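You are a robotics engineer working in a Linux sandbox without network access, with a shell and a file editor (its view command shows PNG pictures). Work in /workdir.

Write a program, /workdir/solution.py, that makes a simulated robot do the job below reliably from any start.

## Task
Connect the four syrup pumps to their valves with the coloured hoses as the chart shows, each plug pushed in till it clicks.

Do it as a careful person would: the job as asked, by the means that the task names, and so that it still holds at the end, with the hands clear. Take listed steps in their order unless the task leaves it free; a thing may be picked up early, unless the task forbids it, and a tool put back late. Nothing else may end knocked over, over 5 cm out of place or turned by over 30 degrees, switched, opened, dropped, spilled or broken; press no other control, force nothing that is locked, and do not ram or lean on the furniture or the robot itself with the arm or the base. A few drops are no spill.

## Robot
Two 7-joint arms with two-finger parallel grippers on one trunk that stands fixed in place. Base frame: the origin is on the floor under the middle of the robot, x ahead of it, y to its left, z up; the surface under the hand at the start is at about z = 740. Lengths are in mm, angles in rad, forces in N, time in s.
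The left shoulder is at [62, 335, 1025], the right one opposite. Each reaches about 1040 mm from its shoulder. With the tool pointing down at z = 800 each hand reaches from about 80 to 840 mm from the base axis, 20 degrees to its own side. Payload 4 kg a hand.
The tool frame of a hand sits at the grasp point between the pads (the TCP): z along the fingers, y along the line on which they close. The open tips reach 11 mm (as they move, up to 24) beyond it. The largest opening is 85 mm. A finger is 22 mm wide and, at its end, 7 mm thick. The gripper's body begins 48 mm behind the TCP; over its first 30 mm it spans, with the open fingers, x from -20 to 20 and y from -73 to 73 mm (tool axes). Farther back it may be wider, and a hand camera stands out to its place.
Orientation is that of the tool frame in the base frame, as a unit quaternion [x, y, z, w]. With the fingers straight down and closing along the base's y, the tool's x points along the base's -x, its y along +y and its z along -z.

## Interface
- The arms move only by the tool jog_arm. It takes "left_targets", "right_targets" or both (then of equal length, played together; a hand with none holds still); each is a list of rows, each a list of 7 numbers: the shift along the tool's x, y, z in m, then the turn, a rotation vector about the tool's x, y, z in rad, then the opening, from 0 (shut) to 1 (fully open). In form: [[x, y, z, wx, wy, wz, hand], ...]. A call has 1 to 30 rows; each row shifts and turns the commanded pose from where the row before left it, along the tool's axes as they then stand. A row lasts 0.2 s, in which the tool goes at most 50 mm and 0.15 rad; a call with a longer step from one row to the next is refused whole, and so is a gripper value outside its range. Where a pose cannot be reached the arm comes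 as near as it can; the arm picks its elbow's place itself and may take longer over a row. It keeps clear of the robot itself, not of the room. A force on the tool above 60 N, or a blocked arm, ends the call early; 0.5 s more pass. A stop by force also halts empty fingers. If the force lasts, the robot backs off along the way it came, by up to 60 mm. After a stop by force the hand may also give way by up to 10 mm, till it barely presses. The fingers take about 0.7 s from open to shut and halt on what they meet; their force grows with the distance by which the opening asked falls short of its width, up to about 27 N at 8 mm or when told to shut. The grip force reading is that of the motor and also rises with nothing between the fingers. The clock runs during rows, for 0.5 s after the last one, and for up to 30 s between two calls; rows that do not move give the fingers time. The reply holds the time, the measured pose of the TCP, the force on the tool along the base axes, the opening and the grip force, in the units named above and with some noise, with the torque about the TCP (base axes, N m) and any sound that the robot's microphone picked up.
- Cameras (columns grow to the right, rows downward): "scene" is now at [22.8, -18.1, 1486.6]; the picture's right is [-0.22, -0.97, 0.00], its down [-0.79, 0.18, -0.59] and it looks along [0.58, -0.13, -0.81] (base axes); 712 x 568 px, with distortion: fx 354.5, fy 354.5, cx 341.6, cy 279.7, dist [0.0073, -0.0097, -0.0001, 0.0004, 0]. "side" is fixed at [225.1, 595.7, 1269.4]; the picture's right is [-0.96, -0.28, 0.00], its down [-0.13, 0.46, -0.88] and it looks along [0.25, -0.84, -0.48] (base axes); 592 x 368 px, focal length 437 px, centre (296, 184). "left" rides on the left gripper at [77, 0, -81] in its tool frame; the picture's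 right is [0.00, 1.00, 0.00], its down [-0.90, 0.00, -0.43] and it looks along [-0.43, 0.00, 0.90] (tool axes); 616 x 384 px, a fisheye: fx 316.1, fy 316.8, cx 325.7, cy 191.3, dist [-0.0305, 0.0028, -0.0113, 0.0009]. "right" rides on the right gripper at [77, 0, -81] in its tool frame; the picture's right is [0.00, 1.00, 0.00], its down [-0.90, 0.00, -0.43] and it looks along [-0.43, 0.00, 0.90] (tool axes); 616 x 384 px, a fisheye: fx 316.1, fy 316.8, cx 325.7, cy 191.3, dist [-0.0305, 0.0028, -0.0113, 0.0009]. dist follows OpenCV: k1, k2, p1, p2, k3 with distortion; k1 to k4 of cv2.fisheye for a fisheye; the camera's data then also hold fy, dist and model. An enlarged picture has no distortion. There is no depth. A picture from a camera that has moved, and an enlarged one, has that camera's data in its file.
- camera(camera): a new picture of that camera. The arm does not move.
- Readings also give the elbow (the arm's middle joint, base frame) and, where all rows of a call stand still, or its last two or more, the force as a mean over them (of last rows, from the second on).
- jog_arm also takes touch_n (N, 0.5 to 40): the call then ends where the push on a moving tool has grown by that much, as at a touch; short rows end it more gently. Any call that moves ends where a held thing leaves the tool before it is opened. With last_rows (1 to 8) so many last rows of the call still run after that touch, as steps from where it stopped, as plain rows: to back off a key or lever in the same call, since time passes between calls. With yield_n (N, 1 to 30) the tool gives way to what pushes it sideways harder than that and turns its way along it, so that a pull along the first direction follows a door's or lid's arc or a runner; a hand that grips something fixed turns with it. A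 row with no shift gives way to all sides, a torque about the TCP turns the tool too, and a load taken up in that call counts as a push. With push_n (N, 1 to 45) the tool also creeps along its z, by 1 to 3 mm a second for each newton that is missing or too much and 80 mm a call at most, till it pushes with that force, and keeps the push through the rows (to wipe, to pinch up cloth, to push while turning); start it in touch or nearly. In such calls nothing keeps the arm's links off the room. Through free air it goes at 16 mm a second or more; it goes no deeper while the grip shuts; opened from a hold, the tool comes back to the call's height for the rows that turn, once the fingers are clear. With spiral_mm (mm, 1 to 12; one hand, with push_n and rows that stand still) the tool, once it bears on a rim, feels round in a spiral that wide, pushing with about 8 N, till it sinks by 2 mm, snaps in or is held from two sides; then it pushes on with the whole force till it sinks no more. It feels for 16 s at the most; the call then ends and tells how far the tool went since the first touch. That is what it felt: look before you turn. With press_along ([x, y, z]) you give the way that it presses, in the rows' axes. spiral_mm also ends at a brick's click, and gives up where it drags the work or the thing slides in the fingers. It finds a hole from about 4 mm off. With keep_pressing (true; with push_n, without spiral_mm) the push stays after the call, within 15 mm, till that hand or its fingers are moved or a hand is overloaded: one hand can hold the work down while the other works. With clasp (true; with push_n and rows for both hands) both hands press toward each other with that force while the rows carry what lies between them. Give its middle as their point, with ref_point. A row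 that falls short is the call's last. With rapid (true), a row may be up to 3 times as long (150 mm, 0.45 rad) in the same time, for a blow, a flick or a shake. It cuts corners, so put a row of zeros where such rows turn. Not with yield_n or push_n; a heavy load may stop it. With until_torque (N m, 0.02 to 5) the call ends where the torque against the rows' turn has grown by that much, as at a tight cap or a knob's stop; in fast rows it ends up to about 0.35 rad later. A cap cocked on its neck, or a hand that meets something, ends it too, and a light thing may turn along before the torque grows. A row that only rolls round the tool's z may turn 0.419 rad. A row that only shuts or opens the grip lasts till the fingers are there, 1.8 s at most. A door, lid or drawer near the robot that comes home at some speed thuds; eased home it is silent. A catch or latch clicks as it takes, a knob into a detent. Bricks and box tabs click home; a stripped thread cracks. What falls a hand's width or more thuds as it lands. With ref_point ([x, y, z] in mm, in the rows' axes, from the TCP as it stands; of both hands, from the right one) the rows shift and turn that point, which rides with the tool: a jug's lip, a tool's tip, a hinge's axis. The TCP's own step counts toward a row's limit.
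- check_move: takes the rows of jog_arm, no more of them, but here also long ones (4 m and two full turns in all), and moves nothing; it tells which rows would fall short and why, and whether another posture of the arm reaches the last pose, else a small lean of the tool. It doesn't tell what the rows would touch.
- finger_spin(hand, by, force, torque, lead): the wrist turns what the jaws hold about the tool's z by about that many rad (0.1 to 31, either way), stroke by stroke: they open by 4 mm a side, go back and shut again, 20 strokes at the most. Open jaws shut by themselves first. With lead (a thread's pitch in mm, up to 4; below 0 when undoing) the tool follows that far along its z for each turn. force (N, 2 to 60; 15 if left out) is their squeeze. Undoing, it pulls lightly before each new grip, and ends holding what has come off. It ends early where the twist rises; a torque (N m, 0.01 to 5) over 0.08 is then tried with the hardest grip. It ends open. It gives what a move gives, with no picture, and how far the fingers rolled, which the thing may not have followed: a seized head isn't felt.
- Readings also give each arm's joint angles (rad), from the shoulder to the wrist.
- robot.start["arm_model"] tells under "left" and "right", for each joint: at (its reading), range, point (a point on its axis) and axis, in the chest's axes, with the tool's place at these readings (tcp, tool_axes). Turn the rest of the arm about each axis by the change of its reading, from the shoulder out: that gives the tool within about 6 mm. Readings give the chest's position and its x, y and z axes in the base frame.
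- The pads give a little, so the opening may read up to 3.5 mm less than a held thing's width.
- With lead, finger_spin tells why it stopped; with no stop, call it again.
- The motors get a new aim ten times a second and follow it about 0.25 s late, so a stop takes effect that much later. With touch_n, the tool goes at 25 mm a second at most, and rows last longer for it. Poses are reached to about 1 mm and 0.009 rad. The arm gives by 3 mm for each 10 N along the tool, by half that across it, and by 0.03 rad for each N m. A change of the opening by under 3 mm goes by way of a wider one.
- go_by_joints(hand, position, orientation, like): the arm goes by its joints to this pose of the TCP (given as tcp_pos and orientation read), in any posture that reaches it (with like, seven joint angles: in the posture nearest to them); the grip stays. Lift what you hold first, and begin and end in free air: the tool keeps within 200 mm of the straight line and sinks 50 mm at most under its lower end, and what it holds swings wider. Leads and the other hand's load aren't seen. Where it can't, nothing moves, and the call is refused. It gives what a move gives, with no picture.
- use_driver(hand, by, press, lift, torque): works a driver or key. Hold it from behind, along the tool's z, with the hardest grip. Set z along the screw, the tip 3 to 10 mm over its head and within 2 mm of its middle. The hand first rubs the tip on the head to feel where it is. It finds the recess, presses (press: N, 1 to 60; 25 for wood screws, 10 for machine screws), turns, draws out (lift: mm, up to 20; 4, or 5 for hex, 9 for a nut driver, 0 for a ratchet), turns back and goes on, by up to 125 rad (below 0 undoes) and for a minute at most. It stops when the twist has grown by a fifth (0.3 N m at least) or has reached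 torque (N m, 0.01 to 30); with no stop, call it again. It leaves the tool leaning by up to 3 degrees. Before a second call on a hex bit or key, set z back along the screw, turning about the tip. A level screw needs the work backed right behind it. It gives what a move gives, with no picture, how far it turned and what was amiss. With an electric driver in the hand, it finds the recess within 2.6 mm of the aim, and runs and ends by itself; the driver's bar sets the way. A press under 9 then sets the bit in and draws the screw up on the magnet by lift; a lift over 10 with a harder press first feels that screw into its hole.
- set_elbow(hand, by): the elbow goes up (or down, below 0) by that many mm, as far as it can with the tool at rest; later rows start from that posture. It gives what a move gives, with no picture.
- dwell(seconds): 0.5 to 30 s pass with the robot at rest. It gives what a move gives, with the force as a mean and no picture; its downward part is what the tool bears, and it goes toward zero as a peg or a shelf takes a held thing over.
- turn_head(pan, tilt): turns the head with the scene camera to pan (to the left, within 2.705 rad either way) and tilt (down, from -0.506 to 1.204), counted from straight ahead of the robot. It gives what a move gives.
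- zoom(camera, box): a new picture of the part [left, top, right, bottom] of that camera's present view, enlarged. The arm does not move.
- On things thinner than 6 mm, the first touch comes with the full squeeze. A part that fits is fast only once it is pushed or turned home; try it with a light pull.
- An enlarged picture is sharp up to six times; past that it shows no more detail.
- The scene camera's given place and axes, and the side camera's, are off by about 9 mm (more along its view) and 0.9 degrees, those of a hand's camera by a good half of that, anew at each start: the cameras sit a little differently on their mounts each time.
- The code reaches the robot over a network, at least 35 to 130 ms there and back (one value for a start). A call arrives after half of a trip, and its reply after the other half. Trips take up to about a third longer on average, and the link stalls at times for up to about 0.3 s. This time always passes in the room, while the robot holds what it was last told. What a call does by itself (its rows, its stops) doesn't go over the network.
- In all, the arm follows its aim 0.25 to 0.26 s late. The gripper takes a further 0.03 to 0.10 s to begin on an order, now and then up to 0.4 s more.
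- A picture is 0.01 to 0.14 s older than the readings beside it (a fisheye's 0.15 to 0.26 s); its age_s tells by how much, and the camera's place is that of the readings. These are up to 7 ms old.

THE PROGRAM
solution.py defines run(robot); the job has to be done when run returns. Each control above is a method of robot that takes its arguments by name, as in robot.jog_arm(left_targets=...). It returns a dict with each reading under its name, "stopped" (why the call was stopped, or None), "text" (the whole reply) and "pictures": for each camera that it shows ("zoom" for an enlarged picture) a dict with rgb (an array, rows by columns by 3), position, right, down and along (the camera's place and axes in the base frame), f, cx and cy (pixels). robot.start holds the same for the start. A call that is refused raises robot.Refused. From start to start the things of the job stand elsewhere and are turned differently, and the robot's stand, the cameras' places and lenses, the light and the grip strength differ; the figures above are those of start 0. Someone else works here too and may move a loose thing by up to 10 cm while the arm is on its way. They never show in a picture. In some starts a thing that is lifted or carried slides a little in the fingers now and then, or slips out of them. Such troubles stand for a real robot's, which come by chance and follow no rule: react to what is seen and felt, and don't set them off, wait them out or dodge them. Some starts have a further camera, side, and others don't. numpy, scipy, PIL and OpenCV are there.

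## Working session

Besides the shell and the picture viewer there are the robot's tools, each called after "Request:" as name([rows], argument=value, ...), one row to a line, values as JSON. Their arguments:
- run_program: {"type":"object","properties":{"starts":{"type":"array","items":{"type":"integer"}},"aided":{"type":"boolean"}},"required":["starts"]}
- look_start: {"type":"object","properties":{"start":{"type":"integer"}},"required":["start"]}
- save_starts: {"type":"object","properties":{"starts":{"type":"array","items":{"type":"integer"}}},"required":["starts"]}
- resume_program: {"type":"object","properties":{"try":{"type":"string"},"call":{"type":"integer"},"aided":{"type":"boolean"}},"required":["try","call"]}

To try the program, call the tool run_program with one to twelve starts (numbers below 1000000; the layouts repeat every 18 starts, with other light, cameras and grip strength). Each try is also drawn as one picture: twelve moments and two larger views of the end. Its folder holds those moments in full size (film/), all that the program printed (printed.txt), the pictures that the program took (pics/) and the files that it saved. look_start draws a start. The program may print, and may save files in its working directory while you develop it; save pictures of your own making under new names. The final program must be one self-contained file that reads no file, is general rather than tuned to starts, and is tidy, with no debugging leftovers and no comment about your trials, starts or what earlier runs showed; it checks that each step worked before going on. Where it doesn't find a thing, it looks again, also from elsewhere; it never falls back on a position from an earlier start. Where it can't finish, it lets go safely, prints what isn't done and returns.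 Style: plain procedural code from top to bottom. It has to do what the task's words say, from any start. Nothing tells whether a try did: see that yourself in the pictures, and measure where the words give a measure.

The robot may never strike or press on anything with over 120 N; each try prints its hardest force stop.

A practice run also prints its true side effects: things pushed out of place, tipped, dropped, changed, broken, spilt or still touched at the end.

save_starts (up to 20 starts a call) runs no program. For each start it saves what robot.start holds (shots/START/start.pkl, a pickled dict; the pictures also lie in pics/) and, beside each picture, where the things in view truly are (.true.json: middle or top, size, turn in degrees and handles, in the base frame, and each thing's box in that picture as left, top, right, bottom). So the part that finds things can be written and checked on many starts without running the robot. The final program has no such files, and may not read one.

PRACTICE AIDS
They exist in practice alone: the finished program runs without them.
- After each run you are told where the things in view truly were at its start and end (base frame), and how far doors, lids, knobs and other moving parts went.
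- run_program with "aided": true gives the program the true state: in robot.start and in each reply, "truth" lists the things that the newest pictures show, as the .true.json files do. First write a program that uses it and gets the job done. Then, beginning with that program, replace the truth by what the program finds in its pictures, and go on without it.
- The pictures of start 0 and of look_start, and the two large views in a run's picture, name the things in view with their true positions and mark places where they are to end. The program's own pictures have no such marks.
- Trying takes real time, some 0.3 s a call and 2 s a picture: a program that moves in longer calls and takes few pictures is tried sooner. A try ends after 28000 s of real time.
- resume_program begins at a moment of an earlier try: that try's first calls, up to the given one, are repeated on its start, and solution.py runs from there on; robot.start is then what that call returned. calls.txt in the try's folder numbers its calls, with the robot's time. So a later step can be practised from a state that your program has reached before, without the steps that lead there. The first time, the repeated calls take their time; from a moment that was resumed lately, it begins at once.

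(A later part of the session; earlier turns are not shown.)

```bash
cd /workdir && cat src/55_plugs.py src/60_plan.py
```

```text
# ---------------------------------------------------------------- a plug, close up

def body_outline(view, colour, middle):
    """Pixels on the convex outline of the plug's body nearest to middle, or None."""
    scale = view["f"] / ((middle - view["origin"]) @ view["axes"][:, 2])
    rgb, grey = cv2.GaussianBlur(view["rgb"], (0, 0), 1.0), grey_of(view["rgb"])
    mask = colour_masks(rgb, grey, 0.7)[colour].astype(np.uint8)
    mask = cv2.morphologyEx(mask, cv2.MORPH_CLOSE, disc(0.4 * scale))
    cores, count = ndimage.label(ndimage.distance_transform_edt(mask) > 6.5 * scale)
    if count == 0:
        return None
    centres = np.array(ndimage.center_of_mass(mask, cores, range(1, count + 1)))[:, ::-1]
    gaps = np.linalg.norm(centres - project(view, middle), axis=1)
    if gaps.min() > 16 * scale:
        return None
    core = cores == gaps.argmin() + 1
    chroma = np.ptp(rgb / grey, axis=2)
    mask &= (chroma > 0.45 * np.median(chroma[core])) & (ndimage.distance_transform_edt(~core) < 11 * scale)
    parts = ndimage.label(cv2.morphologyEx(mask, cv2.MORPH_OPEN, disc(1.2 * scale)))[0]
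    body = parts == np.bincount(parts[core], minlength=2)[1:].argmax() + 1
    return cv2.convexHull(np.argwhere(body)[:, ::-1].astype(np.int32))[:, 0] if body.any() else None


def fit_plug(view, colour, plug):
    """The lying plug (x, y, z, yaw) near this one whose front and sides fit the picture, or None."""
    outline = body_outline(view, colour, plug[:3])
    if outline is None:
        return None
    half = np.array([BODY_LENGTH, BODY_WIDTH, BODY_WIDTH]) / 2 - BODY_ROUNDING
    corners = half * list(itertools.product((-1, 1), repeat=3))
    ahead = project(view, plug[:3] + heading(plug[3])) - project(view, plug[:3])
    ways = heading(np.arctan2(ahead[1], ahead[0]) + np.radians(np.arange(-110, 111, 5)))[:, :2]
    extent = (outline @ ways.T).max(0) + 0.5
    slack = np.array([8, 8, 0, 0.2])

    def misses(change):
        points = box_points(plug + change * slack, corners)
        scale = view["f"] / ((points - view["origin"]) @ view["axes"][:, 2])
        return ((project(view, points) @ ways.T + BODY_ROUNDING * scale[:, None]).max(0) - extent) / scale.mean()

    fit = least_squares(lambda change: np.r_[np.arcsinh(misses(change) / 0.6), change], np.zeros(4))
    return plug + fit.x * slack if np.percentile(np.abs(misses(fit.x)), 70) < 1.2 else None


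def inspect_plug(robot, hand, colour, plug):
    """The exact place of a plug that lies near the one given, or None; the map round it is renewed."""
    view = look(robot, hand, around(plug[:3], 55))
    distance = np.linalg.norm(map_points() - plug[:3], axis=2)
    note_hoses(view, distance < 70)
    near = find_plugs(colour, distance < 40)
    if not near:
        return None
    fit = fit_plug(view, colour, near[0])
    return near[0] if fit is None else fit


def find_nose(view, ring, axes):
    """Look for the last ring of a held plug's nose, whose top is expected at ring; the plug's axes have x to the nose.

    Returns how far it shows from there, across the line of sight, and how far the nose is tilted up; or None.
    The tilt is told by how much of the nose the body's front edge hides.
    """
    sight = unit(ring - view["origin"])
    ahead, slant = unit(np.cross(sight, axes[:, 1])), np.arcsin(sight @ axes[:, 0])
    cell = 0.1
    rows, columns = np.arange(-20, 14, cell), np.arange(-12, 12, cell)
    points = grid(ring, ahead, axes[:, 1], rows, columns)
    rgb = np.log(cv2.GaussianBlur(sample(view, points), (0, 0), 1.5).astype(np.float32) + 12)

    def moved(image, forward, aside=0.0):
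        return np.roll(image, (-round(forward / cell), -round(aside / cell)), (0, 1))

    def band(image, along):
        return np.mean([moved(image, along * np.cos(slant) + NOSE_RADIUS * (np.cos(angle) - 1) * np.sin(slant),
                              NOSE_RADIUS * np.sin(angle)) for angle in np.linspace(-1, 1, 9)], 0)

    # The last ring is a dark band round the nose with only the white tip beyond it.
    white, bright, saturation = rgb.min(2), rgb.max(2), np.ptp(rgb, axis=2)
    tip = np.array([band(white, along) for along in (1.5, 2.1, 2.7)])
    score = np.minimum(tip.min(0), band(bright, -1.5)) - band(bright, 0) - 0.6 * np.ptp(tip, axis=0)
    score *= np.outer(np.abs(rows) < 10, np.abs(columns) < 5)
    if score.max() < 0.3:
        return None
    row, column = np.argwhere((score == ndimage.maximum_filter(score, (25, 60))) & (score > 0.7 * score.max()))[-1]

    # The body's front edge is where the colour ends.
    gaps = rows[row] - rows
    edge = (moved(saturation, -0.5) - moved(saturation, 0.5))[:, np.abs(columns - columns[column]) < 6].mean(1)
    slants = np.linspace(1.3, 0.4, 50)
    shown = ((LAST_RING - BODY_LENGTH / 2 + BODY_ROUNDING) * np.cos(slants)
             - (BODY_WIDTH / 2 - BODY_ROUNDING - NOSE_RADIUS) * np.sin(slants) - EDGE_ROUNDING)
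    seen_slant = np.interp(gaps[(edge * (gaps > 0.3) * (gaps < 9)).argmax()], shown, slants)
    seen = points[row, column]
    return seen - ring, np.arcsin(unit(seen - view["origin"]) @ axes[:, 0]) - seen_slant


def holding(hand):
    return hand in state["held"] and abs(width(hand) - BODY_WIDTH) < 3.5


def held_plug(hand):
    """The middle of the held plug's body and its axes (x to the nose), in the base frame."""
    place, axes = measured(hand)
    held = state["held"][hand]
    return place + axes @ held["middle"], axes @ tool_axes(0, held["lean"]).T


def held_ring(hand):
    middle, axes = held_plug(hand)
    return middle + axes @ [LAST_RING, 0, NOSE_RADIUS]


def nose_depth(hand, colour):
    """How far the held plug's nose is inside its socket."""
    middle, axes = held_plug(hand)
    return (middle + NOSE_TIP * axes[:, 0] - socket_of(colour, hand)) @ heading(state["box"][hand][3])


def inspect_held(robot, hand, also=(), lying=False):
    """Look at the held plug and note how it sits in the fingers. Returns the picture, or None if the hold is lost.

    The picture also shows these other points. A plug that still lies on the table can only have slid along its axis.
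    """
    if not holding(hand):
        return None
    held, expected = state["held"][hand], held_ring(hand)
    view = look(robot, hand, np.vstack([around(expected, 20), *also]))
    found = find_nose(view, expected, held_plug(hand)[1])
    if found is None:
        return None
    shift, tilt = found
    held["lean"] -= tilt
    held["middle"] += measured(hand)[1].T @ UP * lying * BODY_LENGTH / 3 * abs(tilt)
    axes = held_plug(hand)[1]
    across = unit(np.cross(expected - view["origin"], axes[:, 1]))
    way = axes[:, 0] if lying else across
    slid = (expected + shift - held_ring(hand)) @ across / (way @ across)
    held["middle"] += measured(hand)[1].T @ way * slid
    held["aside"] = shift @ axes[:, 1]
    return view if abs(slid) < (8 if lying else 12) else None


def gaps_at_sockets(robot, hand, aside, height):
    """Look down along the front of a box. Returns how far each plug found at its socket stands off the front."""
    box, camera = state["box"][hand], state["lens"][hand]["origin"]
    travel(robot, {hand: np.r_[box_points(box, [camera[0] - 16, aside, height]), box[3], 0, 0],
                   other_hand(hand): rest_pose(other_hand(hand))})
    view = look(robot, hand, box_points(box, [[x, y, SOCKET_HEIGHT] for x in (-70, 20) for y in (-110, 110)]))
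    grey, along, gaps = grey_of(view["rgb"]), np.arange(-50, 0, 0.2), {}
    for colour in COLOURS:
        top = grid(socket_of(colour, hand) + (BODY_WIDTH / 2 - 2) * UP, heading(box[3]), heading(box[3] + np.pi / 2),
                   along, np.arange(-6, 7.0))
        shown = colour_masks(sample(view, top), grey, 0.6)[colour].mean(1)
        rear_edge = np.correlate(shown, np.r_[np.full(25, -1 / 25), np.full(100, 1 / 100)])
        if rear_edge.max() > 0.5:
            gaps[colour] = -BODY_LENGTH - along[rear_edge.argmax() + 25]
    return gaps


# ---------------------------------------------------------------- planning

def paint(height, frame, along, across, top):
    """Raise a rectangle of a height map; it is given in a frame (x, y, z, yaw)."""
    corners = box_points(frame, [[along[0], -across, 0], [along[1], -across, 0], [along[1], across, 0], [along[0], across, 0]])
    np.maximum(height, cv2.fillConvexPoly(np.zeros_like(height), map_cells(corners)[:, ::-1].copy(), top), out=height)


def loop_depth(colour):
    """How far from the fronts the hose will reach once it is connected."""
    return 312 - 0.43 * np.linalg.norm(socket_of(colour, "left") - socket_of(colour, "right"))


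def loop_height(colour, margin):
    """A height map of what this hose encloses once it is connected, widened by margin."""
    left, right = (bench_local(socket_of(colour, hand))[1] for hand in HANDS)
    ahead, aside = np.indices(MAP_SHAPE) + MAP_CORNER[:, None, None]
    across = (aside - (left + right) / 2) / ((left - right) / 2 + margin)
    along = np.minimum(ahead + 50, 0) / (loop_depth(colour) - 70 + margin)
    height = SOCKET_HEIGHT * (np.abs(across) ** 2.3 + np.abs(along) ** 2.3 < 1) * (ahead < 0).astype(np.float32)
    for hand in HANDS:
        paint(height, np.r_[socket_of(colour, hand), state["box"][hand][3]], (-55, 0), 14, SOCKET_HEIGHT + 14)
    return height


def lying_height(colour):
    """A height map of a hose that lies on the table."""
    height = 7.5 * cv2.dilate(state["map"][colour], disc(1)).astype(np.float32)
    for plug in state["plugs"][colour].values():
        paint(height, plug, (COLLAR_END, NOSE_TIP), 6, 15)
        paint(height, plug, (-BODY_LENGTH / 2, BODY_LENGTH / 2), BODY_WIDTH / 2 + 1, BODY_WIDTH + 2)
    return height


def standing_height():
    """A height map of the boxes, the connected hoses with what they enclose, and whatever else is large."""
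    height = np.maximum(1, 34 * cv2.dilate(bulky_things(), disc(10))).astype(np.float32)
    for colour in state["connected"]:
        height = np.max([height, loop_height(colour, -12), SOCKET_HEIGHT * cv2.dilate(state["map"][colour], disc(5))], 0)
    for box in state["box"].values():
        paint(height, box, (-4, BOX_SIZE[0] + 4), BOX_SIZE[1] / 2 + 4, BOX_SIZE[2] + 4)
        paint(height, box, (CAP_INSET - 28, CAP_INSET + 28), BOX_SIZE[1] / 2, CAP_HEIGHT["right"] + 12)
    return height


def obstacles(colour):
    """A height map of everything but the hose of that colour, with the spots where a grasp on it has just failed."""
    height = np.max([standing_height()] + [lying_height(other) for other in waiting() if other != colour], 0)
    for tried, grasp in state["failed"]:
        if tried == colour:
            paint(height, drawn_back(grasp["pose"], -FINGER_TIP)[:4], (-8, 8), grasp["opening"] / 2 + 4, BODY_WIDTH)
    return height


def gripper_points(opening):
    """Points on the outside of the gripper and between its tips, in the tool frame."""
    gap = opening / 2
    profile = np.array([[11, 0, FINGER_TIP], [11, gap + 6.5, FINGER_TIP], [7.5, gap + 13.5, 17], [13, gap + 30.5, -24],
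                        [20, 67.5, -70], [20, 63, -80], [37, 43, -100]])
    outline = np.linspace(profile[:-1], profile[1:], 8).reshape(-1, 3)
    sides = [outline * [x, y, 1] for x in (-1, -0.5, 0, 0.5, 1) for y in (-1, 1)]
    return np.vstack(sides + [[[x, y, -86] for x in (-56, 65, 98) for y in (-20, 20)]])


def fits(hand, pose, points, height):
    """Whether the arm reaches the pose and the gripper there is clear of everything."""
    if not WRIST_REACH[0] <= wrist_distance(hand, pose) <= WRIST_REACH[1]:
        return False
    points = pose[:3] + points @ tool_axes(*pose[3:]).T
    return bool((points[:, 2] - TABLE >= read_map(height, points)).all())


def first_fit(hand, plug, height, options):
    """The cheapest grasp that fits, or None.

    Each option gives cost, spot, yaw, lean, roll, how far the tips pass the spot, the width held and the gap to each finger.
    """
    outlines = {opening: gripper_points(opening) for opening in {size + 2 * gap for *_, size, gap in options}}
    for _, spot, yaw, lean, roll, bite, size, gap in sorted(options, key=lambda option: option[0]):
        pose = drawn_back(np.r_[spot, hand_yaw(hand, yaw), lean, roll], FINGER_TIP - bite)
        if -0.1 <= SIDE[hand] * pose[3] <= 3.4 and fits(hand, pose, outlines[size + 2 * gap], height):
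            return dict(pose=pose, size=size, opening=size + 2 * gap, plug=plug)
    return None


def crowded(plug, height):
    """Whether the plug lies on or under something."""
    outline = np.vstack([patch((COLLAR_END, NOSE_TIP), [(-5, 5)]), patch((-BODY_LENGTH / 2, BODY_LENGTH / 2), [(-10, 10)])])
    return read_map(height, box_points(plug, outline)).max() > 1


def firm_grasp(hand, plug, height):
    """A grasp that holds the plug well enough to push it in, or None."""
    if crowded(plug, height):
        return None
    return first_fit(hand, plug, height, [
        (a + b + c + 2.5 * abs(roll), plug[:3] - back * heading(plug[3]), plug[3], LEAN, roll, bite, BODY_WIDTH, gap)
        for (back, a), (bite, b), roll, (gap, c) in itertools.product(
            ((5, 0), (8, 0.15), (3, 0.25)), ((5.8, 0), (3.8, 0.3)), (0, -0.1, 0.1, -0.2, 0.2), ((6, 0), (3, 0.1)))])


def body_grasp(hand, plug, height):
    """A grasp on the plug's body that is good enough to move it, or None. It keeps above what the plug may rest on."""
    bites = ((-1, 0), (1.8, 1)) if crowded(plug, height) else ((5.8, 0), (3.8, 0.3), (1.8, 0.8), (-1, 1.5))
    return first_fit(hand, plug, height, [
        (a + b + c + 3 * abs(roll) + flip, plug[:3] - back * heading(plug[3]), plug[3] + flip, 0.0, roll, bite, BODY_WIDTH, gap)
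        for (back, a), (bite, b), roll, (gap, c), flip in itertools.product(
            ((3, 0), (8, 0.3), (11, 0.8), (-2, 0.3), (-8, 0.8)), bites,
            (0, -0.1, 0.1, -0.2, 0.2, -0.3, 0.3, -0.4, 0.4), ((6, 0), (3, 0.1)), (0, np.pi))])


def hose_grasp(hand, colour, plug, height):
    """A grasp on the hose, as near to the plug as can be, or None."""
    return first_fit(hand, plug, height, [
        (0.1 * k + abs(roll) - gap / 100 + flip, point[:3], point[3] + flip, 0.0, roll, 2.3 - 12 * abs(roll), HOSE_WIDTH, gap)
        for k, point in enumerate(trace_hose(colour, plug)[1:36])
        for roll, gap, flip in itertools.product((0, -0.08, 0.08), (8, 5), (0, np.pi))])


def awkwardness(colour, places, yaws, before):
    """How hard it will be to take plugs that lie like this. before names hoses that will be connected first."""
    free = obstacles(colour) <= 1
    room = ndimage.distance_transform_edt(free) - ndimage.distance_transform_edt(~free)
    clear = np.min([read_map(room, places + along * heading(yaws)) + extra
                    for along, extra in ((-50, 14), (-16, 0), (6, 0), (29, 12))], 0)
    cost = 25 * np.maximum(26 - clear, 0) + 3 * np.maximum(40 - clear, 0)
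    for other in COLOURS.keys() - {colour}:
        cost += (300 if other in (*before, *state["connected"]) else 25) * (read_map(loop_height(other, 55), places) > 0)
    return cost


def free_place(hand, colour, wanted, anchor, span, before=(), drag=False, check=lambda place: True):
    """A place (x, y, z, yaw) near the wanted one where a plug can be laid and later taken well, or None.

    The anchor is the hose's other plug, span away. It is to stay where it is; with drag, it is to follow to a free place.
    """
    places = bench_points(patch(LAYING_AREA[0], [LAYING_AREA[1]])[::7] + BODY_WIDTH / 2 * UP)
    away = places[:, :2] - anchor[:2]
    yaws = np.arctan2(away[:, 1], away[:, 0])
    cost = np.linalg.norm(places[:, :2] - wanted[:2], axis=1) + awkwardness(colour, places, yaws, before)
    if drag:
        ends = places - span * heading(yaws)
        local = bench_local(ends)[:, :2]
        outside = np.linalg.norm(local - np.clip(local, *np.transpose(LAYING_AREA)), axis=1)
        cost += 0.5 * awkwardness(colour, ends, yaws + np.pi, before) + 0.5 * outside ** 2
    else:
        slack = span - np.linalg.norm(away, axis=1)
        cost += 5 * np.maximum(slack, 0) + 3 * np.maximum(-slack - 8, 0)
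    for k in np.argsort(cost):
        place = np.r_[places[k], yaws[k]]
        upright = drawn_back(np.r_[place, LEAN, 0], FINGER_TIP - 5.8)
        if WRIST_REACH[0] + 10 < wrist_distance(hand, upright) < WRIST_REACH[1] - 10 and check(place):
            return place
    return None


def carried(pose, plug, place):
    """The tool pose that takes a plug, held from pose, to another place."""
    spin = wrap(place[3] - plug[3])
    return np.r_[place[:3] + turn("z", spin) @ (pose[:3] - plug[:3]), pose[3] + spin, pose[4:]]


def shifted_grasp(grasp, place):
    """The tool pose that brings the plug to that place; one held by its hose is not turned."""
    return carried(grasp["pose"], grasp["plug"], place if grasp["size"] == BODY_WIDTH else np.r_[place[:3], grasp["plug"][3]])


def far_end(colour, hand):
    """Where the other plug of the hose lies; if it is not seen, where the hose leads."""
    plugs = state["plugs"][colour]
    if len(plugs) == 2:
        return plugs[other_hand(hand)][:3]
    path = np.vstack([plugs[hand][:3] - heading(plugs[hand][3]), trace_hose(colour, plugs[hand])[:, :3]])
    return plugs[hand][:3] + PLUG_SPAN * unit((path[-1] - plugs[hand][:3]) * [1, 1, 0])


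def plan_shift(hand, colour, before=(), drag=False):
    """A grasp on one end of a hose and a better place for its plug, with a clear way between; or None.

    With drag, the hose is pulled or pushed along its length to free its other end.
    """
    plug, anchor, height = state["plugs"][colour][hand], far_end(colour, hand), obstacles(colour)
    for grasp in filter(None, (body_grasp(hand, plug, height), hose_grasp(hand, colour, plug, height))):
        points = gripper_points(grasp["opening"])
        least = 60 if drag else 20 + 0.15 * np.linalg.norm(grasp["pose"][:2] - plug[:2])
        most = np.inf if grasp["size"] == BODY_WIDTH else 120

        def check(place):
            goal = shifted_grasp(grasp, place)
            way = np.linspace(goal, drawn_back(grasp["pose"], 4), 9)[:-1] + np.r_[SHIFT_LIFT * UP, 0, 0, 0]
            return (least < np.linalg.norm(place[:2] - plug[:2]) < most and -0.1 < SIDE[hand] * goal[3] < 4.2
                    and all(fits(hand, pose, points, height) for pose in (goal + np.r_[UP, 0, 0, 0], *way)))

        place = free_place(hand, colour, plug, anchor, np.linalg.norm(plug[:2] - anchor[:2]), before, drag, check)
        if place is not None:
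            return grasp, place
    return None


def ranked_orders():
    """The orders in which to connect the hoses, best first, each with the ends to move first and the hoses ahead of each."""
    colours = [colour for colour in waiting() if state["plugs"][colour]]
    ends = [(colour, hand) for colour in colours for hand in state["plugs"][colour]]
    standing = standing_height()
    shapes = {(colour, done): np.maximum(standing, loop_height(colour, 12) if done else lying_height(colour))
              for colour in colours for done in (False, True)}
    stuck, blocked, trapped, above, ahead = {}, {}, {}, {}, {}
    for colour, hand in ends:
        plug, others = state["plugs"][colour][hand], [other for other in colours if other != colour]
        stuck[colour, hand] = firm_grasp(hand, plug, standing) is None
        blocked[colour, hand] = {key for key, height in shapes.items() if key[0] != colour and firm_grasp(hand, plug, height) is None}
        trapped[colour, hand] = [other for other in others if (other, True) in blocked[colour, hand]
                                 and body_grasp(hand, plug, shapes[other, True]) is None]
        above[colour] = above.get(colour, set()) | lying_on(colour, trace_hose(colour, plug))
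        ahead[colour] = ahead.get(colour, 0) + bench_local(plug[:3])[0]
    ranked = []
    for order in filter(None, itertools.permutations(colours)):
        cost, moves = 0.0, []
        for number, colour in enumerate(order):
            before, after = order[:number], order[number + 1:]
            cost += 1.5 * len(above[colour] & set(after)) + 0.2 * sum(ahead[other] > ahead[colour] for other in after)
            cost += len(after) * (0.6 * max(0, state["setbacks"][colour] - 3) + 3 * (len(state["plugs"][colour]) < 2))
            for hand in state["plugs"][colour]:
                if stuck[colour, hand] or any((other, other in before) in blocked[colour, hand] for other in order):
                    # An end is moved when its turn comes, or before a connected hose would shut it in.
                    when = min([number] + [order.index(other) for other in trapped[colour, hand]])
                    cost += 1 + 2 * len(above[colour] & set(order[when:]))
                    if when == 0:
                        moves.append((colour, hand, before))
        ranked.append((cost, order, moves))
    return [(order, moves) for _, order, moves in sorted(ranked, key=lambda entry: entry[0])]


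def next_step():
    """What to do next: (colour, None) to connect a hose, (colour, what plan_shift takes) to move an end first, or None."""
    tried = set()
    for order, moves in ranked_orders():
        first = order[0]
        if first in tried:
            continue
        tried.add(first)
        print("choices", order, [move[:2] for move in moves])
        own = [hand for colour, hand, _ in moves if colour == first]
        steps = [(colour, dict(hand=hand, before=before)) for colour, hand, before in moves
                 if colour == first or state["setbacks"][colour] < 6]
        whole = len(state["plugs"][first]) == 2
        if not whole:
            steps = [(first, dict(hand=hand, drag=True)) for hand in state["plugs"][first]]
        elif len(own) == 1 and state["setbacks"][first]:
            steps.insert(0 if state["setbacks"][first] % 3 == 2 else len(steps), (first, dict(hand=other_hand(own[0]), drag=True)))
        for colour, shift in steps:
            if plan_shift(colour=colour, **shift):
                return colour, shift
        if whole and not own:
            return first, None
        state["setbacks"][first] += 1
    return None
```

```bash
cd /workdir && cat src/70_handle.py src/90_main.py
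```

```text
# ---------------------------------------------------------------- handling

def hover(robot, colour, hands):
    """Look at these plugs of a hose from close above and note their exact places. False if one is not there."""
    plugs = state["plugs"][colour]
    for _ in range(3):
        goals = {hand: rest_pose(hand) for hand in HANDS}
        for hand in hands:
            yaw = SIDE[hand] * np.clip(SIDE[hand] * hand_yaw(hand, plugs[hand][3]), 0, 3.3)
            goals[hand] = reachable(hand, [*plugs[hand][:2], TABLE + 160, yaw, LEAN, 0])
        travel(robot, goals)
        seen = {hand: inspect_plug(robot, hand, colour, plugs[hand]) for hand in hands}
        if any(plug is None for plug in seen.values()):
            print("! hover lost")
            return False
        still = all(np.linalg.norm(seen[hand][:2] - plugs[hand][:2]) < 15 for hand in hands)
        plugs.update(seen)
        if still:
            return True
        print("! hover moved")
    return False


def take(robot, hand, grasp, colour=None):
    """Go down on a planned grasp and shut the fingers. True if they hold what they should.

    With its colour given, a lying plug gets a last look on the way down.
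    """
    pose, plug = grasp["pose"], grasp["plug"]
    state["grip"][hand] = grasp["opening"] / 85
    travel(robot, {hand: reachable(hand, drawn_back(pose, 135))})
    if not move(robot, {hand: drawn_back(pose, 55)}, step=25):
        print("! no way down")
        return False
    if colour:
        seen = inspect_plug(robot, hand, colour, plug)
        if seen is None or np.linalg.norm(seen[:2] - plug[:2]) > (7 if grasp["size"] == BODY_WIDTH else 4) or abs(wrap(seen[3] - plug[3])) > 0.25:
            print("! not there", seen, plug)
            return False
        pose, plug = carried(pose, plug, seen), seen
    move(robot, {hand: drawn_back(pose, 26)}, step=15)
    move(robot, {hand: pose}, step=3, touch_n=4)
    short = (pose[:3] - measured(hand)[0]) @ tool_axes(*pose[3:])[:, 2]
    print("take", hand, colour or "hose", round(short, 1), pose)
    if short > 4.5:
        return False
    set_grip(robot, [hand], 0)
    place, axes = measured(hand)
    state["held"][hand] = dict(middle=axes.T @ (plug[:3] - place) * [1, 0, 1], lean=pose[4])
    grasp.update(pose=state["aim"][hand].copy(), plug=plug)
    return abs(width(hand) - grasp["size"]) < 4


def let_go(robot, hands):
    """Open the fingers a little, draw them out and go up."""
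    for hand in hands:
        if state["held"].pop(hand, None):
            state["grip"][hand] = (max(width(hand), HOSE_WIDTH) + 10) / 85
    jog(robot, {hand: [[0] * 6 + [state["grip"][hand]]] * 3 for hand in hands})
    low = [hand for hand in hands if state["aim"][hand][2] < TABLE + 150]
    if low:
        move(robot, {hand: drawn_back(state["aim"][hand], 30) for hand in low}, step=10)
        move(robot, {hand: reachable(hand, drawn_back(state["aim"][hand], TABLE + 190 - state["aim"][hand][2])) for hand in low})


def set_down(robot, goals):
    """Lower what the hands hold to these poses, gently, and let go."""
    move(robot, {hand: goal + np.r_[SHIFT_LIFT * UP, 0, 0, 0] for hand, goal in goals.items()}, step=15)
    for hand, goal in goals.items():
        move(robot, {hand: goal + np.r_[UP, 0, 0, 0]}, step=3, touch_n=3)
    let_go(robot, list(goals))


def shift_end(robot, colour, hand, **how):
    """Move one end of a hose to a place where its plug can be taken well."""
    plan = hover(robot, colour, [hand]) and plan_shift(hand, colour, **how)
    if not plan:
        return
    grasp, place = plan
    print("shift", hand, colour, grasp["plug"], place, how)
    by_body = grasp["size"] == BODY_WIDTH
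    if (take(robot, hand, grasp, colour if by_body else None)
            and move(robot, {hand: drawn_back(state["aim"][hand], SHIFT_LIFT)}, step=10)):
        state["failed"].clear()
        set_down(robot, {hand: shifted_grasp(grasp, place)})
    else:
        state["failed"].append((colour, grasp))
        let_go(robot, [hand])


def pose_for_plug(hand, middle, yaw):
    """The tool pose that has the held plug level, its body's middle there and its nose toward yaw."""
    held = state["held"][hand]
    return np.r_[middle - tool_axes(yaw, held["lean"]) @ held["middle"], yaw, held["lean"], 0.0]


def pose_at_socket(hand, colour, gap, above=0.0):
    """The tool pose that has the held plug's nose that far before its socket."""
    yaw = state["box"][hand][3]
    return pose_for_plug(hand, socket_of(colour, hand) - (gap + NOSE_TIP) * heading(yaw) + above * UP, yaw)


def carry(robot, goals, step=25.0):
    """Move the hands that hold the plugs; False if they did not get there or one has lost its plug."""
    arrived = move(robot, {hand: reachable(hand, goal) for hand, goal in goals.items()}, step=step)
    return arrived and all(holding(hand) for hand in goals)


def bring_over(robot, colour):
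    """Lift the hose by both plugs, draw it out from under the connected ones and bend it to its sockets."""
    if not carry(robot, {hand: drawn_back(state["aim"][hand], 35) for hand in HANDS}, 12):
        return False
    places = np.array([bench_local(state["aim"][hand][:3]) for hand in HANDS])
    depth = max([100] + [loop_depth(other) + 25 for other in state["connected"]])
    places[:, 0] = np.maximum(places[:, 0] + min(0, -depth - places[:, 0].max()), -depth - 60)
    places[:, 2] = 150
    return (carry(robot, {hand: np.r_[bench_points(place), state["aim"][hand][3], LEAN, 0] for hand, place in zip(HANDS, places)})
            and carry(robot, {hand: pose_at_socket(hand, colour, 35, 80) for hand in HANDS})
            and carry(robot, {hand: pose_at_socket(hand, colour, 16) for hand in HANDS}, 15))


def lay_down(robot, colour):
    """Put the hose back on the table, stretched out, with the hands that still hold it."""
    hands = [hand for hand in state["held"] if width(hand) > HOSE_WIDTH / 2]
    print("! lay down", hands)
    for hand in HANDS:
        if hand not in hands:
            let_go(robot, [hand])
            rest(robot, [hand])
    if not hands:
        return
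    ends = {hand: np.r_[bench_points([-250, SIDE[hand] * PLUG_SPAN / 2, BODY_WIDTH / 2]), SIDE[hand] * np.pi / 2] for hand in HANDS}
    for hand in hands:
        place = free_place(hand, colour, ends[hand], ends[other_hand(hand)], PLUG_SPAN, drag=hand == hands[0])
        ends[hand] = ends[hand] if place is None else place
    goals = {hand: pose_for_plug(hand, ends[hand][:3], hand_yaw(hand, ends[hand][3])) for hand in hands}
    carry(robot, {hand: shifted(hand, max(0, TABLE + 150 - state["aim"][hand][2]) * UP - 20 * heading(state["box"][hand][3]))
                  for hand in hands})
    if len(hands) == 1:
        # From high up the free end hangs over the table, and the hose is paid out from there.
        hand = hands[0]
        carry(robot, {hand: np.r_[bench_points([bench_local(ends[hand][:3])[0], SIDE[hand] * 160, 350]), goals[hand][3:]]}, 20)
    carry(robot, {hand: goal + np.r_[90 * UP, 0, 0, 0] for hand, goal in goals.items()}, 20)
    set_down(robot, goals)


# ---------------------------------------------------------------- plugging in

def line_up(robot, hand, colour, trim):
    """Bring the nose, level but for trim, just before its socket by a picture that shows both. True if it is there."""
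    socket, aside = socket_of(colour, hand), heading(state["box"][hand][3] + np.pi / 2)
    way = pose_at_socket(hand, colour, 16) - state["aim"][hand]
    if np.linalg.norm(way[:3]) > 3 or np.abs(way[3:]).max() > 0.03:
        move(robot, {hand: pose_at_socket(hand, colour, 16)}, step=6)
    view = inspect_held(robot, hand, [socket + 12 * UP, socket - 12 * UP])
    if view is None:
        return False
    seen = find_socket(view, hand, socket)
    across = 0.0 if seen is None else (seen - socket) @ aside - state["held"][hand]["aside"]
    print("line up", hand, None if seen is None else seen - socket, round(across, 1))
    goal = pose_at_socket(hand, colour, 5) + np.r_[across * aside, 0, 0, 0]
    goal = pivoted(goal, socket, goal[3:] + [0, trim, 0])
    return carry(robot, {hand: goal}, 5) and np.linalg.norm(measured(hand)[0] - goal[:3]) < 4


def pivoted(pose, point, angles):
    """The pose turned to these angles about a point that rides with the tool."""
    return np.r_[point + tool_axes(*angles) @ tool_axes(*pose[3:]).T @ (pose[:3] - point), angles]


def nose_tip(hand):
    middle, axes = held_plug(hand)
    return middle + NOSE_TIP * axes[:, 0]


def nose_depth(hand, colour):
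    """How far the held plug's nose is inside its socket."""
    return (nose_tip(hand) - socket_of(colour, hand)) @ heading(state["box"][hand][3])


def slide(robot, hand, colour, depth, step, **options):
    """Move the held plug along its socket's axis till the nose is asked to be that deep."""
    inward = heading(state["box"][hand][3])
    way = depth - nose_depth(hand, colour) - (state["aim"][hand][:3] - measured(hand)[0]) @ inward
    return move(robot, {hand: shifted(hand, way * inward)}, step=step, **options)


def feel_for_socket(robot, hand, colour):
    """With the nose on the rim, feel round for the hole, then set the tool straight again."""
    angles, inward = state["aim"][hand][3:], heading(state["box"][hand][3])
    jog(robot, {hand: [[0] * 7] * 3}, push_n=12, spiral_mm=6, press_along=(measured(hand)[1].T @ inward).tolist())
    resync(hand)
    move(robot, {hand: pivoted(state["aim"][hand], socket_of(colour, hand), angles)})


def press_home(robot, hand, colour):
    """Push on, harder step by step. True if the plug clicked and then withstands a light pull."""
    for beyond in (5, 9, 13, 17):
        if "snap" in state["heard"]:
            break
        moving = slide(robot, hand, colour, NOSE_LENGTH + beyond, 2, touch_n=24)
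        print("push", hand, colour, nose_tip(hand) - socket_of(colour, hand), state["heard"], force(hand))
        if not moving or np.linalg.norm(force(hand)) > 23:
            break
    if "snap" not in state["heard"]:
        return False
    seated = nose_depth(hand, colour) - 1
    slide(robot, hand, colour, seated, 2)
    holds = not slide(robot, hand, colour, seated - 5, 0.5, touch_n=3)
    slide(robot, hand, colour, seated + 0.5, 1)
    print("pull", holds, state["heard"])
    return holds and "pop" not in state["heard"]


def push_in(robot, hand, colour):
    """Push the held plug into its socket. True once it has clicked; if not, it is drawn back out."""
    for trim in (0.0, 0.0, 0.05, -0.05):
        if not line_up(robot, hand, colour, trim):
            break
        state["heard"] = ""
        slide(robot, hand, colour, 9, 2, touch_n=6)
        if nose_depth(hand, colour) < 5:
            feel_for_socket(robot, hand, colour)
        if press_home(robot, hand, colour):
            return True
        print("! miss")
        slide(robot, hand, colour, -16, 4)
    return False


def plug_in(robot, colour):
    """Push in both plugs, held before their sockets. If one fails, none is left in: the hose goes back on the table."""
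    seated = []
    for hand in HANDS:
        if not all(holding(each) for each in HANDS) or not push_in(robot, hand, colour):
            for each in seated:
                slide(robot, each, colour, -16, 3)
            lay_down(robot, colour)
            return
        seated.append(hand)
    state["heard"] = ""
    let_go(robot, HANDS)
    state["connected"].add(colour)
    state["setbacks"] = dict.fromkeys(COLOURS, 0)


def connect(robot, colour):
    """Take a hose by both plugs and plug it in."""
    if not hover(robot, colour, HANDS):
        return
    height = obstacles(colour)
    grasps = {hand: firm_grasp(hand, state["plugs"][colour][hand], height) for hand in HANDS}
    for hand in HANDS:
        if grasps[hand] is None:
            print("! poor", hand)
            shift_end(robot, colour, hand)
            return
    for hand in HANDS:
        if not take(robot, hand, grasps[hand], colour) or inspect_held(robot, hand, lying=True) is None:
            state["failed"].append((colour, grasps[hand]))
            let_go(robot, HANDS)
            return
    state["failed"].clear()
    if bring_over(robot, colour):
        plug_in(robot, colour)
    else:
        lay_down(robot, colour)


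def redo(robot, colour, gaps):
    """Take a hose that has come loose by the plugs still at their sockets, pull them out and start on it afresh."""
    print("! redo", colour, gaps)
    state["connected"].discard(colour)
    rest(robot, HANDS)
    for hand, gap in gaps.items():
        yaw = state["box"][hand][3]
        plug = np.r_[socket_of(colour, hand) - (gap + BODY_LENGTH / 2) * heading(yaw), yaw]
        pose = drawn_back(np.r_[plug[:3] - 5 * heading(yaw), yaw, LEAN, 0], FINGER_TIP - 5.8)
        if not take(robot, hand, dict(pose=pose, plug=plug, size=BODY_WIDTH, opening=BODY_WIDTH + 12)):
            let_go(robot, HANDS)
            state["connected"].add(colour)
            return
    for hand in gaps:
        slide(robot, hand, colour, -16, 3)
    plug_in(robot, colour)


def check_connections(robot):
    """Look at the plugs of the connected hoses and redo one that is not fully in. True if all were in."""
    gaps = {hand: gaps_at_sockets(robot, hand) for hand in HANDS}
    flush = {hand: np.clip(np.median([2.0, *gaps[hand].values()]), 0, 3.5) for hand in HANDS}
    print("gaps", {hand: {c: round(float(g), 1) for c, g in gaps[hand].items()} for hand in HANDS})
    for colour in [colour for colour in COLOURS if colour in state["connected"]]:
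        found = {hand: gaps[hand][colour] for hand in HANDS if colour in gaps[hand]}
        if len(found) < 2 or any(gap > flush[hand] + 3 for hand, gap in found.items()):
            redo(robot, colour, found)
            return False
    state["heard"] = ""
    return True


# ---------------------------------------------------------------- the job

def begin(robot):
    state.update(reply=robot.start, heard="", aim={}, grip={}, fix={}, lens={}, mount={}, box={}, held={},
                 connected=set(), failed=[], setbacks=dict.fromkeys(COLOURS, 0))
    for hand in HANDS:
        state["aim"][hand] = np.zeros(6)
        resync(hand)
        state["grip"][hand] = min(1.0, width(hand) / 85.0)
        state["fix"][hand] = np.zeros(6)
        place, axes = measured(hand)
        lens = view_of(robot.start["pictures"][hand], state["fix"][hand])
        state["lens"][hand] = dict(lens, origin=axes.T @ (lens["origin"] - place), axes=axes.T @ lens["axes"])
        state["mount"][hand] = (state["lens"][hand]["origin"], state["lens"][hand]["axes"][:, 2])


def do_job(robot):
    """Returns what is not done, or None when all the hoses are connected and checked."""
    for hand in HANDS:
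        take_posture(robot, hand, rest_pose(hand))
    labels = find_boxes(robot)
    if labels is None:
        return "the sockets were not found, so no hose is connected"
    state["lines"] = study_chart(robot, labels)
    if state["lines"] is None:
        return "the chart could not be read, so no hose is connected"
    centre_cameras(robot)
    print(state["box"], state["lines"])
    idle = 0
    for _ in range(MOST_STEPS):
        if state["connected"] and (not waiting() or "pop" in state["heard"]) and not check_connections(robot):
            continue
        if not waiting():
            return None
        survey(robot, idle + sum(state["setbacks"].values()))
        step = next_step()
        if step is None:
            idle += 1
            state["failed"].clear()
            if idle > 5:
                break
            continue
        colour, shift = step
        if shift:
            shift_end(robot, colour, **shift)
        else:
            connect(robot, colour)
        state["setbacks"][colour] += colour in waiting()
    return "not connected: " + ", ".join(waiting()) if waiting() else "a plug does not seem to be fully in"


def run(robot):
    begin(robot)
    try:
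        trouble = do_job(robot)
    except robot.Refused as refusal:
        trouble = f"a move was refused ({refusal}); not connected: " + ", ".join(waiting())
        if state["held"]:
            set_down(robot, {hand: np.r_[state["aim"][hand][:2], TABLE + FINGER_TIP + 3, state["aim"][hand][3:]] for hand in state["held"]})
    rest(robot, HANDS)
    print("Not done: " + trouble if trouble else "All four hoses are connected.")
```

```bash
cd /workdir && ls -la src/ && diff -q src src_016; cat dev_log.py; cat ed.py; grep -n "def gaps_at_sockets" -A22 src_016/55_plugs.py; grep -n "def set_grip" -A10 src_016/20_motion.py; grep -n "def travel" -B16 -A18 src_016/20_motion.py
```

```text
total 100
drwxr-xr-x  2 agent agent  4096 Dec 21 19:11 .
drwxr-xr-x 15 agent agent  4096 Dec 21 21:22 ..
-rw-r--r--  1 agent agent  2503 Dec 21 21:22 10_head.py
-rw-r--r--  1 agent agent  6132 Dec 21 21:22 20_motion.py
-rw-r--r--  1 agent agent  4287 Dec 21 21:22 30_camera.py
-rw-r--r--  1 agent agent  9966 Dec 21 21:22 40_boxes.py
-rw-r--r--  1 agent agent  4780 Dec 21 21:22 45_chart.py
-rw-r--r--  1 agent agent  6264 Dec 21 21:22 50_table.py
-rw-r--r--  1 agent agent  7949 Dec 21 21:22 55_plugs.py
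-rw-r--r--  1 agent agent 14173 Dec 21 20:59 60_plan.py
-rw-r--r--  1 agent agent 13832 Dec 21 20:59 70_handle.py
-rw-r--r--  1 agent agent  2563 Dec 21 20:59 90_main.py
Files src/10_head.py and src_016/10_head.py differ
Files src/20_motion.py and src_016/20_motion.py differ
Files src/30_camera.py and src_016/30_camera.py differ
Files src/40_boxes.py and src_016/40_boxes.py differ
Files src/45_chart.py and src_016/45_chart.py differ
Files src/50_table.py and src_016/50_table.py differ
Files src/55_plugs.py and src_016/55_plugs.py differ


# ================= development only =================
import pickle as _pickle, sys as _sys, time as _time
_T0 = _time.time()
np.set_printoptions(precision=1, suppress=True, linewidth=170)
class _Log:
    def __init__(self, robot):
        self._r = robot; self.start = robot.start; self.Refused = robot.Refused; self._n = 0; self._f = open('log.txt', 'w'); self._rec = open('calls.pkl', 'wb')
        self._keep('start', {}, robot.start, '')
    def _keep(self, name, kw, r, who):
        r = dict(r); r.pop('text', None)
        r['pictures'] = {c: dict(p, rgb=cv2.imencode('.png', p['rgb'])[1]) for c, p in (r.get('pictures') or {}).items()}
        _pickle.dump((name, kw, r, who), self._rec); self._rec.flush()
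    def __getattr__(self, name):
        def call(**kw):
            fr = _sys._getframe(1); who = []
            while fr and len(who) < 4 and fr.f_code.co_name != 'run':
                if fr.f_code.co_name not in ('jog', '<listcomp>', '<dictcomp>'): who.append(fr.f_code.co_name)
                fr = fr.f_back
            who = '<'.join(who)
            r = getattr(self._r, name)(**kw); self._n += 1
            self._keep(name, kw, r, who)
            s = f"{self._n} {name} [{who}] {({k: v for k, v in kw.items() if not k.endswith('_targets') and k not in ('orientation','like','position','press_along')}) or ''} wall {_time.time() - _T0:.0f}"
            for h in HANDS:
                if h + '_tcp_pos' in r and (h + '_targets' in kw or kw.get('hand') == h):
                    e = Rotation.from_matrix(Rotation.from_quat(r[h + '_orientation']).as_matrix() @ turn('y', np.pi)).as_euler('ZXY', degrees=True)
                    s += f"\n     {r['clock']} {h[0]} {r[h+'_tcp_pos']} ylr {e[0]:.0f} {-e[2]:.0f} {e[1]:.0f} F {r[h+'_wrist_force']} w {r[h+'_grip_width']} g {r[h+'_grasp_force']} q {np.round(r[h+'_joint angles'],2).tolist()}"
            if r.get('stopped'): s += '\n     STOP ' + r['stopped']
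            if r.get('heard'): s += '\n     HEARD ' + str(r['heard'])
            extra = [l for l in r['text'].split('\n') if not l.startswith(('left_', 'right_', 'clock', 'chest', 'head', 'left joints', 'right joints', 'stopped', 'heard', 'taken')) and 'it has an f' not in l]
            if extra: s += '\n     ' + str(extra)
            self._f.write(s + '\n'); self._f.flush()
            return r
        return call
_run = run
def run(robot):
    log = _Log(robot)
    global print
    import builtins
    def print(*a):
        (builtins.print(*a) if str(a[0]).startswith(('Not', 'All', '{')) else None); log._f.write('>> ' + ' '.join(map(str, a)) + '\n'); log._f.flush()
    _run(log)
def sub(path, old, new):
    s=open(path).read(); assert s.count(old)==1,(path,old[:40],s.count(old)); open(path,'w').write(s.replace(old,new))
def between(path, a, b, new):
    s=open(path).read(); i=s.index(a); j=len(s) if b is None else s.index(b,i); open(path,'w').write(s[:i]+new+s[j:])
136:def gaps_at_sockets(robot, hand):
137-    """Look down along the front of a box. Returns how far each plug found at its socket stands off the front."""
138-    box = state["box"][hand]
139-    camera = state["mount"][hand][0]
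140-    travel(robot, {other_hand(hand): rest_pose(other_hand(hand)),
141-                   hand: np.r_[box_points(box, [camera[0] - 16, 0, 215]), box[3], 0, 0]})
142-    view = look(robot, hand, box_points(box, [[x, y, SOCKET_HEIGHT] for x in (-70, 20) for y in (-110, 110)]))
143-    grey, along, gaps = grey_of(view["rgb"]), np.arange(-50, 0, 0.2), {}
144-    for colour in COLOURS:
145-        top = sample(view, grid(socket_of(colour, hand) + (BODY_WIDTH / 2 - 2) * UP, heading(box[3]), heading(box[3] + np.pi / 2),
146-                                along, np.arange(-6, 7.0)))
147-        shown = colour_masks(top, grey, 0.6)[colour].mean(1)
148-        rear = np.correlate(shown, np.r_[np.full(25, -1 / 25), np.full(100, 1 / 100)])
149-        if rear.max() > 0.5:
150-            gaps[colour] = -BODY_LENGTH - along[rear.argmax() + 25]
151-    return gaps
118:def set_grip(robot, hands, opening):
119-    """Set the opening of these hands, in mm."""
120-    for hand in hands:
121-        state["grip"][hand] = min(1.0, opening / 85.0)
122-    if jog(robot, {hand: [[0] * 6 + [state["grip"][hand]]] * 2 for hand in hands})["stopped"]:
123-        for hand in hands:
124-            resync(hand)
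125-
126-
127-def pose_for_camera(hand, target, yaw, lean, distance, row=0.0):
128-    """The tool pose from which the hand camera sees target at that distance, row rad above the picture's middle."""
138-
139-def posture(hand, pose):
140-    """Joint angles with the elbow out, from which the wrist is free to turn between this pose and the sockets."""
141-    return np.array([-0.3, 0.5, -0.7, 1.5, 0.3, 1.3, 2.55 - SIDE[hand] * pose[3]])
142-
143-
144-def take_posture(robot, hand, pose):
145-    """Go by the joints to a pose high in free air, ending with the elbow out."""
146-    orientation = Rotation.from_matrix(tool_axes(*pose[3:])).as_quat()
147-    with contextlib.suppress(robot.Refused):
148-        state["reply"] = robot.go_by_joints(hand=hand, position=pose[:3].tolist(), orientation=orientation.tolist(),
149-                                            like=posture(hand, pose).tolist())
150-        state["aim"][hand] = pose
151-        resync(hand)
152-
153-
154:def travel(robot, goals):
155-    """Move empty hands through free air. An elbow that swings over to the inside on the way is set right from higher up."""
156-    move(robot, goals)
157-    for hand, goal in goals.items():
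158-        joints = np.array(state["reply"][hand + "_joint angles"])
159-        if joints[1] < -0.1 or np.abs(joints - posture(hand, goal))[::2].max() > 1.7:
160-            print("! strayed", hand)
161-            high = reachable(hand, [*goal[:2], max(goal[2], TABLE + 280), *goal[3:]])
162-            move(robot, {hand: high})
163-            take_posture(robot, hand, high)
164-            move(robot, {hand: goal})
165-
166-
167-def rest(robot, hands):
168-    travel(robot, {hand: rest_pose(hand) for hand in hands})
```

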